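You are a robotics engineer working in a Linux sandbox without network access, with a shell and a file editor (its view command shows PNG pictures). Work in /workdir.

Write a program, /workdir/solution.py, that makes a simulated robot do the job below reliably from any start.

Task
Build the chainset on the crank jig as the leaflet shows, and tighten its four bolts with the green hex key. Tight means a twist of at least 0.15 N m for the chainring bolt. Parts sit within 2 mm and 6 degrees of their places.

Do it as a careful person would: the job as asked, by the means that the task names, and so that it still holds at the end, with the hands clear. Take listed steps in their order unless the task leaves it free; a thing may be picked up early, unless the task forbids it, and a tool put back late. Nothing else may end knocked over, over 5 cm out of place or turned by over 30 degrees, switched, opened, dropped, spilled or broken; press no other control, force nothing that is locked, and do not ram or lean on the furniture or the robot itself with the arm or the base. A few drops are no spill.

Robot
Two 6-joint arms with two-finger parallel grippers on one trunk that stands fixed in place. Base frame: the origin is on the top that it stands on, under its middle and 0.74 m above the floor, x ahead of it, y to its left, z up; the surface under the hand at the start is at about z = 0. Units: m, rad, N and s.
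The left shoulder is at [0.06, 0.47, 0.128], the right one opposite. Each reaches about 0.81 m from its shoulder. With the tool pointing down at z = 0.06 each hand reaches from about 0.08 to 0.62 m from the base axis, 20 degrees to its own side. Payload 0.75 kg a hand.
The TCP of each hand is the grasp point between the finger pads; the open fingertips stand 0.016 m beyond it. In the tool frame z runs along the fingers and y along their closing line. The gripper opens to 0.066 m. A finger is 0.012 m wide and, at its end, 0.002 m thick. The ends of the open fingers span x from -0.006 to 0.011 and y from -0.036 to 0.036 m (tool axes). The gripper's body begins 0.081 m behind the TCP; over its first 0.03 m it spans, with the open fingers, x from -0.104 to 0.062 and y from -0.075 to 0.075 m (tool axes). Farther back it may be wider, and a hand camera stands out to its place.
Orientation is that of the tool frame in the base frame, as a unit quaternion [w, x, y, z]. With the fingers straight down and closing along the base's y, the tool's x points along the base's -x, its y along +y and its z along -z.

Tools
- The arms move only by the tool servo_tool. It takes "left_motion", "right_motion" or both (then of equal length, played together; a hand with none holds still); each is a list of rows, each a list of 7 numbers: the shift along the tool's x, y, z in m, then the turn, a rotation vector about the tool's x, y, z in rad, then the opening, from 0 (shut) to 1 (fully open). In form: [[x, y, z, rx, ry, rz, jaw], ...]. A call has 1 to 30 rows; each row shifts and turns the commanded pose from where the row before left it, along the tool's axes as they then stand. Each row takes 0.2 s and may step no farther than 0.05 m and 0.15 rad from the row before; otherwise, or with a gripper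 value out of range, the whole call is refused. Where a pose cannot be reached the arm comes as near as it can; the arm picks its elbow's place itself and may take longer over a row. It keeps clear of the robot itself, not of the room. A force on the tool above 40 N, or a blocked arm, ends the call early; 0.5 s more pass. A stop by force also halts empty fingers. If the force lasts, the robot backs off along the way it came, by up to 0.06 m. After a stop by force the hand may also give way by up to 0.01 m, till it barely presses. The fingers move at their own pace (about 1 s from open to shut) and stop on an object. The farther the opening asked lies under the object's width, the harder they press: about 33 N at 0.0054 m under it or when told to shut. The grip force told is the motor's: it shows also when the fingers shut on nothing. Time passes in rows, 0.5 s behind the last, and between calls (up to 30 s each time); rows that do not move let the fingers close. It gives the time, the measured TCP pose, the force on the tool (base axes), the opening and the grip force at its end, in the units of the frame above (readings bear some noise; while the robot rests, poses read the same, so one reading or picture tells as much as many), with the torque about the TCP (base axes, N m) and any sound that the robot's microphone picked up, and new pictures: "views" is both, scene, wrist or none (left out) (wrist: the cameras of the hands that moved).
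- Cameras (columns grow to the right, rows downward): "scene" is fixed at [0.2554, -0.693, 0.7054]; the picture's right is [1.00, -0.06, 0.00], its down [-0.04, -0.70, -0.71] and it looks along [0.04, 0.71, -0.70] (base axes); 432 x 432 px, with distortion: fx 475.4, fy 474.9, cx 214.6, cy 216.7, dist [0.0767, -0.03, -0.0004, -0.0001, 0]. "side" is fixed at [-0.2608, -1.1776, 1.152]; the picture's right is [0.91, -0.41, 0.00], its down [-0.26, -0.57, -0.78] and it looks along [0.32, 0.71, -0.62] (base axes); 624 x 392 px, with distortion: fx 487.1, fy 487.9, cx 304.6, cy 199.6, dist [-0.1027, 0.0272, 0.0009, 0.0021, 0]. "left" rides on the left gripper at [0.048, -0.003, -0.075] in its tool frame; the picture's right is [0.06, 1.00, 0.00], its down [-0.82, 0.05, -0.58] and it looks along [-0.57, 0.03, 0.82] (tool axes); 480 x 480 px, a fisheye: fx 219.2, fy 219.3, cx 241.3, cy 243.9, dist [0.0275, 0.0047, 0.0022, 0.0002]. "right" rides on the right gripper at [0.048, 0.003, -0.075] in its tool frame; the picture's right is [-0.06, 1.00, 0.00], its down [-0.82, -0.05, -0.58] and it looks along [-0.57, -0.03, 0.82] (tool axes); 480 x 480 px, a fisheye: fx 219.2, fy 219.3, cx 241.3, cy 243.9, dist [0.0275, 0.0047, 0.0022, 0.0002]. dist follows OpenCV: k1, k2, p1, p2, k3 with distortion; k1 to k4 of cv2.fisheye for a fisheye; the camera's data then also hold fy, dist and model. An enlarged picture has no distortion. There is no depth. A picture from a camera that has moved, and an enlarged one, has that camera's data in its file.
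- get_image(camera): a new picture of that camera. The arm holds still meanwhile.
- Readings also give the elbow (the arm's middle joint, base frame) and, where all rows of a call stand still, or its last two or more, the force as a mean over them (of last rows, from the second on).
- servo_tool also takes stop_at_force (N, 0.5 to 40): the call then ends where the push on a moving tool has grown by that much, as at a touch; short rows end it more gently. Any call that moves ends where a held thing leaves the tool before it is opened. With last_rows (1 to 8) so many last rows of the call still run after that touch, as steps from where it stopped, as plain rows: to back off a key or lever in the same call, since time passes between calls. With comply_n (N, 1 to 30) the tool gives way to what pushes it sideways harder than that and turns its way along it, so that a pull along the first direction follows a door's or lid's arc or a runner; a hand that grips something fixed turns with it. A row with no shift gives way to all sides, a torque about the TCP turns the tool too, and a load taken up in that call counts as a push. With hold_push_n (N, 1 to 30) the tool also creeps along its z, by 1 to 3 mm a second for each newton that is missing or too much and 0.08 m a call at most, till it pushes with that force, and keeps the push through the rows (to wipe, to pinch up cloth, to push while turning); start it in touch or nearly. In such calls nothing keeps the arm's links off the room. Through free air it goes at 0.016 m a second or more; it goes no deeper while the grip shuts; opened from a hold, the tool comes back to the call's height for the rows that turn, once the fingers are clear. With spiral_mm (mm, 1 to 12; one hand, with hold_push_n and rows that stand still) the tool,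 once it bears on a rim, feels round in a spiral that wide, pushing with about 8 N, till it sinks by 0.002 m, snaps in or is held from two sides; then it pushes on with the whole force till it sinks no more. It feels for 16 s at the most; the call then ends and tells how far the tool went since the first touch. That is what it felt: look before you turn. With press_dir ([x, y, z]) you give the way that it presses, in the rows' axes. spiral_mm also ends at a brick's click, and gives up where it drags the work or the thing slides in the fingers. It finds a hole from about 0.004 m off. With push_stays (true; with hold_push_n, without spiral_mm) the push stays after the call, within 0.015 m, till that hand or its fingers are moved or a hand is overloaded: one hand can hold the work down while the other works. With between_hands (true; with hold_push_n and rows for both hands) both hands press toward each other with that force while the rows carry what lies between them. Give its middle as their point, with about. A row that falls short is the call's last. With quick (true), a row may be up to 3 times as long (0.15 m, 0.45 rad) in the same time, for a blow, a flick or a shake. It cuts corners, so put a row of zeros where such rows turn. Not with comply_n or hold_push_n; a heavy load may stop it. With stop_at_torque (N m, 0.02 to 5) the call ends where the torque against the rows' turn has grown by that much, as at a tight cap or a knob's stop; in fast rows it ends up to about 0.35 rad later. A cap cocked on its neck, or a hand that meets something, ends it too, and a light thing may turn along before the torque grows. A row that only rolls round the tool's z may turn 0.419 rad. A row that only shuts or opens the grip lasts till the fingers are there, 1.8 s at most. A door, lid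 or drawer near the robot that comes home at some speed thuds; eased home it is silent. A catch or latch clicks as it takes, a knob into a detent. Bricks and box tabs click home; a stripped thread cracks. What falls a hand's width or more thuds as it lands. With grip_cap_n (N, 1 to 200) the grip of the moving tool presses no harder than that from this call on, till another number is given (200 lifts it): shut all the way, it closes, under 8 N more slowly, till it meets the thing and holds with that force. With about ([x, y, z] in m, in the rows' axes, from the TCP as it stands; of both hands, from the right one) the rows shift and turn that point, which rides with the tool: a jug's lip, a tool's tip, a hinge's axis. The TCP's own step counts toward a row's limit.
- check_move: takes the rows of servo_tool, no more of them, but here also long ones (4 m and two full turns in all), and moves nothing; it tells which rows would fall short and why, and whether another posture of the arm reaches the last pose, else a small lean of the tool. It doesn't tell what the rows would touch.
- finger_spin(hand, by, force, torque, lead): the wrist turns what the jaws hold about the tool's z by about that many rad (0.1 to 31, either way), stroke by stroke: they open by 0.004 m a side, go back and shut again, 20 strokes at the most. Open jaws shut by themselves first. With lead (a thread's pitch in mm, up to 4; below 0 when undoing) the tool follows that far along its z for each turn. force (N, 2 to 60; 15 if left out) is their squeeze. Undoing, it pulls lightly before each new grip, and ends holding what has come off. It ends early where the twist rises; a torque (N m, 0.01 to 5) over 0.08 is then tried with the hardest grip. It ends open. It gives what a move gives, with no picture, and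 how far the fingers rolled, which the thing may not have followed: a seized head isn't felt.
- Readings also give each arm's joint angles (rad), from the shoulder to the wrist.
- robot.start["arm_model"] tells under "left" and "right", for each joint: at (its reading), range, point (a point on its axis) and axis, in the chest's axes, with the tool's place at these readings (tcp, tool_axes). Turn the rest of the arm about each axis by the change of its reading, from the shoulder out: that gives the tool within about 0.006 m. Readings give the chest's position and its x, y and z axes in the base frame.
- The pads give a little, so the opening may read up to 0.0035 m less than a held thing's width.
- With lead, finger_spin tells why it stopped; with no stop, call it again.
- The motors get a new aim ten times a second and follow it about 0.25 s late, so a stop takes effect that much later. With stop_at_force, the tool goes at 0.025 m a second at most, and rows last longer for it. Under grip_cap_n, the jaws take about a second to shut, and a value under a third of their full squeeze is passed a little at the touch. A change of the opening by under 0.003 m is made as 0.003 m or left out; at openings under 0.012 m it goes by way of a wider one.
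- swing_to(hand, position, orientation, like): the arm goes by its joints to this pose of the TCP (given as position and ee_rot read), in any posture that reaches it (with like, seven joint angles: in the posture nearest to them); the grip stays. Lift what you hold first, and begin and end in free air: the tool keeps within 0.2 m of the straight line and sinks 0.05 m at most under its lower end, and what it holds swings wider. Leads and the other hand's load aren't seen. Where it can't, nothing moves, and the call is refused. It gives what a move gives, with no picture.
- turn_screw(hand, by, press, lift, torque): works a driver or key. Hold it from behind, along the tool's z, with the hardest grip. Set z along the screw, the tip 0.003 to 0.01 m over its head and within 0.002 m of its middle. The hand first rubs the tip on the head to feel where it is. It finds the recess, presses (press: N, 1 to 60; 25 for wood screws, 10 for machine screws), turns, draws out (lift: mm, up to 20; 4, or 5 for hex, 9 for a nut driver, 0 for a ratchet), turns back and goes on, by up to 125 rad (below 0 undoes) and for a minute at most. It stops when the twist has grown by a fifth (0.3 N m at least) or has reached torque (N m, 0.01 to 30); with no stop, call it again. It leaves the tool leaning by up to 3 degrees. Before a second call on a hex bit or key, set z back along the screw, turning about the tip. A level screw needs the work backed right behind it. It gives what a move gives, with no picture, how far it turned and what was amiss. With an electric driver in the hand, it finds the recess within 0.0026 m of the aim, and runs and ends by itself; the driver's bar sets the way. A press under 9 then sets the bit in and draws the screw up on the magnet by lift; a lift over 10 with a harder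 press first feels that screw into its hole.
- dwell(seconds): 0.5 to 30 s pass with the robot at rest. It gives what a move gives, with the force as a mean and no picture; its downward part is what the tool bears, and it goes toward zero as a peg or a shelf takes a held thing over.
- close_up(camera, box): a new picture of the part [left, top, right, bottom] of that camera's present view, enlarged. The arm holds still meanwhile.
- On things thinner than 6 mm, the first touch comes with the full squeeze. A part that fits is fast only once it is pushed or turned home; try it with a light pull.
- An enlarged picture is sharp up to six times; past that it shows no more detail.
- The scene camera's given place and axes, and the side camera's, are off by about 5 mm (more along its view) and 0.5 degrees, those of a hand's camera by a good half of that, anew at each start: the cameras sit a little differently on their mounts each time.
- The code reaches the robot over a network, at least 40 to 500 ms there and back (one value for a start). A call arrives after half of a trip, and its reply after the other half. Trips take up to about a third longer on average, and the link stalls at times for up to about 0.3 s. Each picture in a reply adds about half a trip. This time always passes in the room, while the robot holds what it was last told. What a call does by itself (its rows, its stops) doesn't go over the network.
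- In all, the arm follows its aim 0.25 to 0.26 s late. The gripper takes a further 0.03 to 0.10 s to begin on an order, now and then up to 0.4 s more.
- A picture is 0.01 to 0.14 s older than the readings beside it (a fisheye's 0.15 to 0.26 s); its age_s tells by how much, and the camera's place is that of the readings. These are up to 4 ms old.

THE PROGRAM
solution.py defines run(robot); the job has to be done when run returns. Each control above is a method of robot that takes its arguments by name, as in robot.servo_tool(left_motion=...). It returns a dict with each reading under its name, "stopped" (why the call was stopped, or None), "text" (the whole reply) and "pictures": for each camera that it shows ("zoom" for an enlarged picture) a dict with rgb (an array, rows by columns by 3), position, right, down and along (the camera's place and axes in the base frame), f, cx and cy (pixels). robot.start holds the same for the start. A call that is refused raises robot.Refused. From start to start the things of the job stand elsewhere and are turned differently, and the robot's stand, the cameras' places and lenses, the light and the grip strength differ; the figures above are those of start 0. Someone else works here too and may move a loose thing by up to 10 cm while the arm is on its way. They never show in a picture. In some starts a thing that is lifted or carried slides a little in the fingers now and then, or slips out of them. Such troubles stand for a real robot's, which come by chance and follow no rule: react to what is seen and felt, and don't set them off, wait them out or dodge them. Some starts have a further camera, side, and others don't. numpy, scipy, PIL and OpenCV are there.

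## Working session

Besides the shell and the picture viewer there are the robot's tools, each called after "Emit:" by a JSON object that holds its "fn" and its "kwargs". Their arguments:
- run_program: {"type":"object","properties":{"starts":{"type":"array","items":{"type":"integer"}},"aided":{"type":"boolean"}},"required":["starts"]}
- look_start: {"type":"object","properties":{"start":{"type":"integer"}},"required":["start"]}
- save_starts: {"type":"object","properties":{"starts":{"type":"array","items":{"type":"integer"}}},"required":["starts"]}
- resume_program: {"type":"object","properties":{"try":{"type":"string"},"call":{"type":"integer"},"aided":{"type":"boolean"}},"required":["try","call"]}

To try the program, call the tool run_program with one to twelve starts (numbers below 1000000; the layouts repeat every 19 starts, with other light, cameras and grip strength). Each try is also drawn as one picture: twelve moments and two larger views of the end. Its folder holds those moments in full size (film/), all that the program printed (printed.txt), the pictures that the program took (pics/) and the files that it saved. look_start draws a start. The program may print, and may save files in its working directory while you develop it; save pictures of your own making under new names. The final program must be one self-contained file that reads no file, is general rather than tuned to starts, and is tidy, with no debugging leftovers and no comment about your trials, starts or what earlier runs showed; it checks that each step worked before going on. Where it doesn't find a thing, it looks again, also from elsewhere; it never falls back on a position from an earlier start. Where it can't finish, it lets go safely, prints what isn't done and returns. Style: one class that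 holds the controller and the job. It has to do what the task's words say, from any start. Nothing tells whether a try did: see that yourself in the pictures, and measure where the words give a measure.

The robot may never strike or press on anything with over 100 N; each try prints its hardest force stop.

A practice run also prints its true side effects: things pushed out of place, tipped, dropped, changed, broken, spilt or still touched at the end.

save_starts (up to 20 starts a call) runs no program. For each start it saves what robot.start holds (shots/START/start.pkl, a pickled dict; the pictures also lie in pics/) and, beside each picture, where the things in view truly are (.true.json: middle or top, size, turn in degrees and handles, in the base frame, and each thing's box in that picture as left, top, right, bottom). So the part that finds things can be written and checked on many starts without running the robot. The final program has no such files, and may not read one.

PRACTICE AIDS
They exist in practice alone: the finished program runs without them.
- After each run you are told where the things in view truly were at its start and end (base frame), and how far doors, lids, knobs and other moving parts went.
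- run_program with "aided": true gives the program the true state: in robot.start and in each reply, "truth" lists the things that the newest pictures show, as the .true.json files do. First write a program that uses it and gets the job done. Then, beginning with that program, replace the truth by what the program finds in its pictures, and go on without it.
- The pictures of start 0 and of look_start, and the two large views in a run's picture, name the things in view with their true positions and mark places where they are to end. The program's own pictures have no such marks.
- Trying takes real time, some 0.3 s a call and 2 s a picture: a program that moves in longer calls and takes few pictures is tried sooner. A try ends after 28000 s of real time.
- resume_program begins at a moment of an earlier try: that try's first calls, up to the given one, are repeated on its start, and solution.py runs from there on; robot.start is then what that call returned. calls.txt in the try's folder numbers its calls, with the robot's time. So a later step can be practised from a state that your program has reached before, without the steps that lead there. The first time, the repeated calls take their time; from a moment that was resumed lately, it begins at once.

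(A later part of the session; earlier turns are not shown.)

```bash
cd /workdir && ls && wc -l src/*.py tools/*.py exp.py && cat build.sh
```

```text
build.sh
exp.py
pics
runs
shots
solution.py
src
start0
tools
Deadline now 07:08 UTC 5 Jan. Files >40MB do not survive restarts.
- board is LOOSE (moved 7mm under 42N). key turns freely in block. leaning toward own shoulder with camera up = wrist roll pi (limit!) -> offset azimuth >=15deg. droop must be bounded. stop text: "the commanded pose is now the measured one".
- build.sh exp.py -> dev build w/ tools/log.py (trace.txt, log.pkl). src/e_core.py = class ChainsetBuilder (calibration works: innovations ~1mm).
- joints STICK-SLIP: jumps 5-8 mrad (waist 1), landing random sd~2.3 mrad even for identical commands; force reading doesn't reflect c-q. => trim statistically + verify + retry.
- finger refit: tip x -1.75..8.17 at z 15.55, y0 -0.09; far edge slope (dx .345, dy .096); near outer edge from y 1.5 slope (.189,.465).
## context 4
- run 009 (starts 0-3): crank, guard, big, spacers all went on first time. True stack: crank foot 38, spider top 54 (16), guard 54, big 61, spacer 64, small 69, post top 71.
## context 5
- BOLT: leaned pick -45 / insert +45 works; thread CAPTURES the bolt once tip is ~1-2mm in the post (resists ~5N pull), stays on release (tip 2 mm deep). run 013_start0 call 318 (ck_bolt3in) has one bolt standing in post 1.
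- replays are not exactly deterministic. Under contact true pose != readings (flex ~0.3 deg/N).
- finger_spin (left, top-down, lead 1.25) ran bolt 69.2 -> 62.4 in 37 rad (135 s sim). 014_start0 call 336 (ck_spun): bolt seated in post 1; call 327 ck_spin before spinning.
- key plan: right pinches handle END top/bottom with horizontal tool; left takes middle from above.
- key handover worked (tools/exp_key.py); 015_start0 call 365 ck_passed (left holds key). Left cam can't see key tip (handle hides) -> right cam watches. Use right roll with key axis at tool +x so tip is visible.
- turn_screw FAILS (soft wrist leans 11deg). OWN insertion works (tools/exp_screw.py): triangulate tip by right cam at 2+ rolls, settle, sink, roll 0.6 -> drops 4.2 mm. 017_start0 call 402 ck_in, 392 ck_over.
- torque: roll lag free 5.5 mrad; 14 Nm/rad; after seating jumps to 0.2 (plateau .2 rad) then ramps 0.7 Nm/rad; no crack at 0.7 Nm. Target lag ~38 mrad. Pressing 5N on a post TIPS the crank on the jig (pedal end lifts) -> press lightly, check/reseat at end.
   198 src/a_geom.py
   125 src/b_parts.py
   247 src/c_vision.py
   206 src/d_arm.py
   111 src/e_core.py
    82 src/f_look.py
   139 src/g_move.py
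   110 src/h_handle.py
    35 src/i_job.py
    44 tools/ba.py
    69 tools/ba1.py
    44 tools/base.py
   164 tools/c_vision_old.py
    58 tools/dev.py
    42 tools/exp_key.py
    42 tools/exp_screw.py
    15 tools/exp_stack.py
    84 tools/log.py
    75 tools/models0.py
    56 tools/models1.py
    10 tools/mont.py
    23 tools/ov.py
     9 tools/ov1.py
     8 tools/show.py
    15 tools/sim.py
    12 tools/t1.py
    17 tools/t10.py
    27 tools/t11.py
    17 tools/t12.py
    17 tools/t13.py
    15 tools/t14.py
    13 tools/t15.py
    12 tools/t16.py
    13 tools/t17.py
    26 tools/t2.py
    11 tools/t3.py
    23 tools/t4.py
    15 tools/t5.py
    19 tools/t6.py
    10 tools/t7.py
    13 tools/t8.py
    34 tools/t9.py
    20 tools/truth.py
     9 tools/views0.py
    24 exp.py
  2358 total
#!/bin/sh
# usage: build.sh exp.py  (dev build) | build.sh (final build)
cd /workdir
if [ -n "$1" ]; then cat src/[a-y]_*.py tools/log.py "$1" > solution.py; else cat src/*.py > solution.py; fi
python3 -c "import ast;ast.parse(open('/workdir/solution.py').read())"
```

```bash
cd /workdir && cat src/a_geom.py src/b_parts.py
```

```text
import functools
import itertools
from types import SimpleNamespace as Record

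import cv2
import numpy as np
from scipy.linalg import block_diag
from scipy.spatial import ConvexHull
from scipy.spatial.transform import Rotation

# Lengths are in millimetres and angles in radians; a pose is a 4 x 4 matrix.
DEG = np.pi / 180
EX, EY, EZ = np.eye(3)


# ---------------------------------------------------------------- poses

def frame(shift=(0, 0, 0), turn=(0, 0, 0)):
    pose = np.eye(4)
    pose[:3, :3] = cv2.Rodrigues(np.array(turn, float))[0]
    pose[:3, 3] = shift
    return pose


def at(x=0.0, y=0.0, z=0.0, yaw=0.0):
    return frame((x, y, z), (0, 0, yaw))


def nudge(six):
    return frame(six[:3], six[3:])


def six_of(pose):
    return np.r_[pose[:3, 3], Rotation.from_matrix(pose[:3, :3]).as_rotvec()]


def inv(pose):
    back = np.eye(4)
    back[:3, :3] = pose[:3, :3].T
    back[:3, 3] = -pose[:3, :3].T @ pose[:3, 3]
    return back


def apply(pose, points):
    return np.asarray(points) @ pose[:3, :3].T + pose[:3, 3]


def norm(v, axis=-1):
    return np.linalg.norm(v, axis=axis)


def unit(v):
    return v / (norm(v)[..., None] + 1e-12)


def wrap(angle, period=2 * np.pi):
    return (angle + period / 2) % period - period / 2


def yaw_of(pose):
    return np.arctan2(pose[1, 0], pose[0, 0])


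def polar(radius, angle):
    return np.stack([radius * np.cos(angle), radius * np.sin(angle)], -1)


# ---------------------------------------------------------------- shapes

def circle(radius, centre=(0, 0), hole=False, corners=48):
    outline = polar(radius, np.linspace(0, 2 * np.pi, corners, endpoint=False)) + centre
    return outline[::-1] if hole else outline


def oblong(x0, x1, y0, y1):
    return np.array([[x0, y0], [x1, y0], [x1, y1], [x0, y1]], float)


def rounded(x0, x1, y0, y1, radius):
    corners = oblong(x0 + radius, x1 - radius, y0 + radius, y1 - radius)
    return np.vstack([c + polar(radius, (k - 2 + np.linspace(0, 1, 7)) * np.pi / 2) for k, c in enumerate(corners)])


def mirrored(half):
    """An outline that is alike on both sides of the x axis, from its upper corners."""
    return np.vstack([np.multiply(half, (1, -1)), half[::-1]])


def turned(outline, angle):
    return np.asarray(outline, float) @ at(yaw=angle)[:2, :2].T


def prism(outlines, z0, z1, edges='top foot side', pitch=1.5, fillet=0.0, weight=1.0):
    """A solid between two heights; holes run clockwise. `edges` names those that pictures show."""
    corners = np.vstack(outlines)
    low, high = corners.min(0) - 0.5, corners.max(0) + 0.5
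    cell = max(0.05, (high - low).max() / 1200)
    mask = np.zeros(np.ceil((high - low) / cell).astype(int)[::-1] + 1, np.uint8)
    cv2.fillPoly(mask, [np.round((o - low) / cell * 16).astype(np.int32) for o in outlines], 1, shift=4)
    return Record(outlines=outlines, low=np.r_[low, z0], high=np.r_[high, z1], cell=cell, mask=mask,
                  edges=edges.split(), pitch=pitch, fillet=fillet, weight=weight)


def inside(solid, points):
    cells = np.rint((points[..., :2] - solid.low[:2]) / solid.cell).astype(int)
    rows, cols = solid.mask.shape
    hit = solid.mask[np.clip(cells[..., 1], 0, rows - 1), np.clip(cells[..., 0], 0, cols - 1)] > 0
    return hit & (points[..., 2] >= solid.low[2]) & (points[..., 2] <= solid.high[2])


def shape(solids, hulls=()):
    """A part made of prisms, and of convex hulls that only hide things.

    A sample of its level edges holds: point, tangent, a probe just outside, weight,
    which way its flat face looks (+1 or -1), the wall's height, and the fillet.
    """
    rows = [np.zeros((0, 13))]
    for solid in solids:
        wall = solid.high[2] - solid.low[2] if {'top', 'foot'} <= set(solid.edges) else 1e9
        for outline in solid.outlines:
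            steps = np.roll(outline, -1, 0) - outline
            run = np.r_[0, np.cumsum(norm(steps))]
            count = max(16, int(run[-1] / solid.pitch))
            along = (np.arange(count) + 0.5) * run[-1] / count
            k = np.searchsorted(run, along) - 1
            tangent = np.c_[unit(steps[k]), np.zeros(count)]
            flat = np.c_[outline[k], np.zeros(count)] + tangent * (along - run[k])[:, None]
            outward = np.cross(tangent, EZ) * max(0.2, 1.5 * solid.cell)
            for name, z, up in (('top', solid.high[2], 1), ('foot', solid.low[2], -1)):
                if name in solid.edges:
                    points = flat + z * EZ
                    buried = np.any([inside(other, points + outward - 0.1 * up * EZ) for other in solids], 0)
                    traits = np.tile([solid.weight, up, wall, solid.fillet], (count, 1))
                    rows.append(np.c_[points, tangent, points + outward + 0.15 * EZ, traits][~buried])
    return Record(solids=solids, samples=np.vstack(rows), hulls=[ConvexHull(h).equations for h in hulls])


def wires(segments, pitch=1.0):
    """A part that is only straight edges."""
    rows = []
    for a, b in np.array(segments, float):
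        count = int(norm(b - a) / pitch)
        points = a + (b - a) * ((np.arange(count) + 0.5) / count)[:, None]
        rows.append(np.c_[points, np.tile(unit(b - a), (count, 1)), points, np.tile([1, 0, 1e9, 0], (count, 1))])
    return Record(solids=[], samples=np.vstack(rows), hulls=[])


def edge_samples(part, eye, focal):
    """The edges that the part shows toward `eye`: point, tangent, probe and weight."""
    samples = part.samples[:, :10].copy()
    up, wall, fillet = part.samples[:, 10:].T
    outward, sight = np.cross(samples[:, 3:6], EZ), eye - samples[:, :3]
    frontal, overhead = np.sum(outward * sight, 1), up * sight[:, 2]
    contour = frontal * overhead < 0
    tangential = unit(np.c_[np.abs(overhead), np.abs(frontal)]) - 1
    samples[:, :3] += fillet[:, None] * (tangential[:, :1] * outward + (tangential[:, 1] * up)[:, None] * EZ)
    breadth = wall * (np.abs(frontal) + 1e-6) * focal / np.sum(sight ** 2, 1)
    narrow = (frontal > 0) & (breadth < 3.5)
    samples[narrow, 2] -= (up * wall)[narrow] / 2
    samples[narrow, 9] /= 1 + 0.5 * breadth[narrow] ** 2
    samples[(frontal > 0) & ~narrow, 9] *= 0.6
    rows = [samples[contour | (~narrow & (fillet < 0.6))]]
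    for solid in part.solids:
        if 'side' not in solid.edges:
            continue
        low, high = solid.low[2] + solid.fillet, solid.high[2] - solid.fillet
        count = max(2, int((high - low) / solid.pitch))
        heights = low + (np.arange(count) + 0.5) / count * (high - low)
        for outline in solid.outlines:
            steps = unit(np.roll(outline, -1, 0) - outline)
            normals = np.c_[steps[:, 1], -steps[:, 0]]
            facing = np.sum(normals * (eye[:2] - outline), 1) > 0
            for k in np.flatnonzero(facing != np.roll(facing, 1)):
                points = np.c_[np.tile(outline[k], (count, 1)), heights]
                offset = np.r_[unit(normals[k] + normals[k - 1]), 0] * max(0.25, 2 * solid.cell)
                rows.append(np.c_[points, np.tile(EZ, (count, 1)), points + offset, np.full(count, solid.weight)])
    return np.vstack(rows)


def blocked(part, eye, points):
    """Which points the part hides from `eye`; all in the part's frame."""
    rays = points - eye
    rays[np.abs(rays) < 1e-9] = 1e-9
    hidden = np.zeros(len(points), bool)
    for solid in part.solids:
        a, b = (solid.low - eye) / rays, (solid.high - eye) / rays
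        enter, leave = np.maximum(np.minimum(a, b).max(1), 0), np.minimum(np.maximum(a, b).min(1), 1)
        k = np.flatnonzero((enter < leave) & ~hidden)
        if len(k):
            t = enter[k, None] + (leave - enter)[k, None] * np.linspace(0.01, 0.99, 14)
            hidden[k] = inside(solid, eye + t[..., None] * rays[k, None]).any(1)
    for planes in part.hulls:
        rate = rays @ planes[:, :3].T + 1e-12
        t = -(planes[:, :3] @ eye + planes[:, 3]) / rate
        hidden |= np.where(rate < 0, t, 0).max(1) < np.where(rate > 0, t, 1).min(1).clip(max=1)
    return hidden


# ---------------------------------------------------------------- the kit

POST_ANGLES = np.array([45, 135, 225, 315]) * DEG
POSTS = polar(38.0, POST_ANGLES)
CRANK_LENGTH, POST_TOP, SPIDER_TOP = 165.0, 33.0, 16.0
BOARD_TOP, BORE = 12.0, 5.3
BOLT_HEAD, BOLT_SHANK, BOLT_RADIUS = 8.0, 10.0, 6.5
KEY_LENGTH, KEY_HANDLE = 103.0, 19.0
RIMS = {'guard': (61.8, 81.0), 'big': (59.0, 74.7), 'small': (45.5, 58.6)}
LARGE = ('crank', *RIMS)
RIM_SPOTS = {'guard': (-20, 0, 20), 'big': (-20, 0, 20), 'small': (-90 / 7, 0, 90 / 7)}

# Places on the board: x runs along it from the guard's end, y toward the leaflet.
JIG_HUB = at(-35, -75, 38)
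STANDS = {'crank': at(-75, 100, 20), 'guard': at(-265, 70, 24), 'big': at(225, 75, 24), 'small': at(-225, -96, 24)}
PEGS = [at(195 + 36 * k, -62, 20) for k in range(4)]
KEY_STAND = at(345, -10, 12)
KEY_BLOCK_TOP = 46.8


def board_shape():
    rack = [oblong(181.3, 316.7, -136.7, -113.3)] + [circle(4.1, (195 + 36 * k, -125), True) for k in range(4)]
    solids = [prism([oblong(-369.4, 369.4, -159.4, 159.4)], 0, BOARD_TOP, pitch=5, fillet=1.0),
              prism(rack, BOARD_TOP, 23.8),
              prism([oblong(-15.9, 15.9, -15.9, 15.9) + KEY_STAND[:2, 3]], BOARD_TOP, KEY_BLOCK_TOP),
              prism([oblong(-74.85, 154.85, -119.85, -30.15)], BOARD_TOP, 25.5, 'top foot', 3, fillet=0.7)]
    for name, offset, half in (('small', 24.35, 51), ('guard', 34.05, 71), ('big', 31.4, 65.7)):
        solids += [prism([oblong(-half, half, y - 2.8, y + 2.8) + STANDS[name][:2, 3]], BOARD_TOP, 23.6, pitch=3,
                         weight=0.5) for y in (-offset, offset)]
    solids += [prism([oblong(x - 4.5, x + 4.5, -24.8, 24.8) + STANDS['crank'][:2, 3]], BOARD_TOP, 19.8, pitch=3,
                     weight=0.5) for x in (40.1, 135.1)]
    for peg in PEGS:
        solids += [prism([circle(7.18, peg[:2, 3])], BOARD_TOP, 20, weight=0.5),
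                   prism([circle(3.62, peg[:2, 3])], 20, 22.7, 'top side', weight=0.3)]
    for x, shoulder in ((0, 14.7), (CRANK_LENGTH, 11.75)):
        centre = JIG_HUB[:2, 3] + (x, 0)
        solids += [prism([circle(shoulder, centre)], 25.5, 37.9), prism([circle(6.85, centre)], 37.9, 49.6, pitch=1),
                   prism([circle(4.83, centre)], 49.6, 52, 'top', 1)]
    return shape(solids)


def crank_shape():
    pedal = (CRANK_LENGTH, 0)
    solids = [prism([circle(16.6), circle(7.13, hole=True)], 0, 21.1),
              prism([circle(16.6), circle(8.13, hole=True)], 21.1, 21.8, 'top', 1),
              prism([circle(13.3, pedal), circle(7.13, pedal, True)], 0, 12.9),
              prism([mirrored([(12, 12.26), (155, 7.64)])], 1, 11, 'top foot', 3, weight=0.6),
              prism([mirrored([(12, 10.9), (155, 6.3)])], 11, 12, 'top', 3, weight=0.6)]
    for angle, post in zip(POST_ANGLES, POSTS):
        solids += [prism([turned(mirrored([(10, 10.3), (42.6, 8.05), (45.8, 4.9)]), angle)], 8.1, 15.3, 'top foot',
                         weight=0.4),
                   prism([turned(mirrored([(10, 9.4), (42.6, 7.15), (44.9, 4.9)]), angle)], 15.3, SPIDER_TOP, 'top',
                         weight=0.4),
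                   prism([circle(4.98, post)], SPIDER_TOP, POST_TOP - 0.5, 'foot side', 1),
                   prism([circle(4.4, post), circle(3.4, post, True)], POST_TOP - 0.5, POST_TOP, 'top', 0.5)]
    return shape(solids)


def ring_shape(rim, inner, boss=0.0):
    solids = [prism([rim, circle(inner, hole=True, corners=120)], 0, 3, 'top foot', 2)]
    lug = mirrored([(29.5, 4.9), (33.1, 9.5), (inner + 2, 9.5)])
    for angle, post in zip(POST_ANGLES, POSTS):
        solids.append(prism([turned(lug, angle), circle(BORE, post, True)], 0, 3, 'top foot', 0.8))
        if boss:
            solids.append(prism([circle(7.85, post), circle(BORE, post, True)], 3, 3 + boss, 'top', 0.8))
    return shape(solids)


def bolt_shape():
    top = BOLT_SHANK + BOLT_HEAD
    return shape([prism([circle(2.85)], 0, 1.2, 'foot', 0.5, weight=0.7),
                  prism([circle(3.8)], 1.2, BOLT_SHANK, 'foot side', 0.5, fillet=0.6, weight=0.5),
                  prism([circle(BOLT_RADIUS), circle(4.5, hole=True)], BOLT_SHANK, top, pitch=0.5, fillet=0.6),
                  prism([circle(5.2), circle(3.85, hole=True)], top - 4, top, 'top', 0.5),
                  prism([circle(5.2)], BOLT_SHANK, top - 4, '')])


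def toothed(count, root, tip):
    along = np.array([0, 0.17, 0.27, 0.43, 0.57, 0.73, 0.83])
    rise = np.array([0, 0.13, 0.37, 1, 1, 0.37, 0.13])
    angles = (np.arange(count)[:, None] + along).ravel() * 2 * np.pi / count
    return polar(np.tile(root + rise * (tip - root), count), angles)


SHAPES = {
    'board': board_shape(),
    'crank': crank_shape(),
    'guard': ring_shape(circle(80.96, corners=120), 61.7, boss=4),
    'big': ring_shape(toothed(36, 68.88, 75.05), 58.95),
    'small': ring_shape(toothed(28, 52.8, 58.85), 45.5),
    'spacer': shape([prism([circle(8.25), circle(BORE, hole=True)], 0.3, 4.5, 'foot side', 0.7, weight=0.4),
                     prism([circle(8.15), circle(5.8, hole=True)], 4.5, 5, 'top', 0.7)]),
    'bolt': bolt_shape(),
    'key': shape([prism([circle(3.44, corners=6)], 0, 6, 'foot side', 0.25, fillet=0.2),
                  prism([circle(3.44, corners=6)], 6, KEY_LENGTH - KEY_HANDLE, 'side'),
                  prism([rounded(-7.9, 7.9, -34.8, 34.8, 4.5)], KEY_LENGTH - KEY_HANDLE, KEY_LENGTH, fillet=4.5)]),
}
LYING = frame((-11, 0, BOLT_RADIUS), (0, np.pi / 2, 0))


def kind_of(name):
    return name.rstrip('0123456789')


def holds(kind, pose):
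    """Where a part at this pose can be pinched: point, closing direction, width, depths of the tips, and cost."""
    found = []
    if kind == 'crank':
        found = [((x, 0, 6), EY, 21.5, (8, 5.5), abs(x - 56) / 30) for x in (56, 70, 85)]
    if kind in RIMS:
        inner, outer = RIMS[kind]
        for angle in np.arange(0, 360, 90)[:, None] + RIM_SPOTS[kind]:
            found += [((*polar((inner + outer) / 2, a * DEG), 1.5), (*polar(1, a * DEG), 0), outer - inner, (5, 3, 1.4),
                       0.6) for a in angle]
        if kind != 'small':
            found += [((*polar(45, a), 1.5), (*polar(1, a + np.pi / 2), 0), 19, (5, 3, 1.4), 0) for a in POST_ANGLES]
    if kind == 'spacer':
        found = [((0, 0, 2.5), (*polar(1, a * DEG), 0), 16.5, (3.5, 2.3), 0) for a in range(0, 180, 15)]
    found = [(apply(pose, point), pose[:3, :3] @ closing, *rest) for point, closing, *rest in found]
    if kind == 'bolt':
        across = unit(np.cross(EZ, pose[:3, 2]))
        found = [(apply(pose, (0, 0, BOLT_SHANK + BOLT_HEAD / 2)), across, 13, (5,), 0)]
    return found
```

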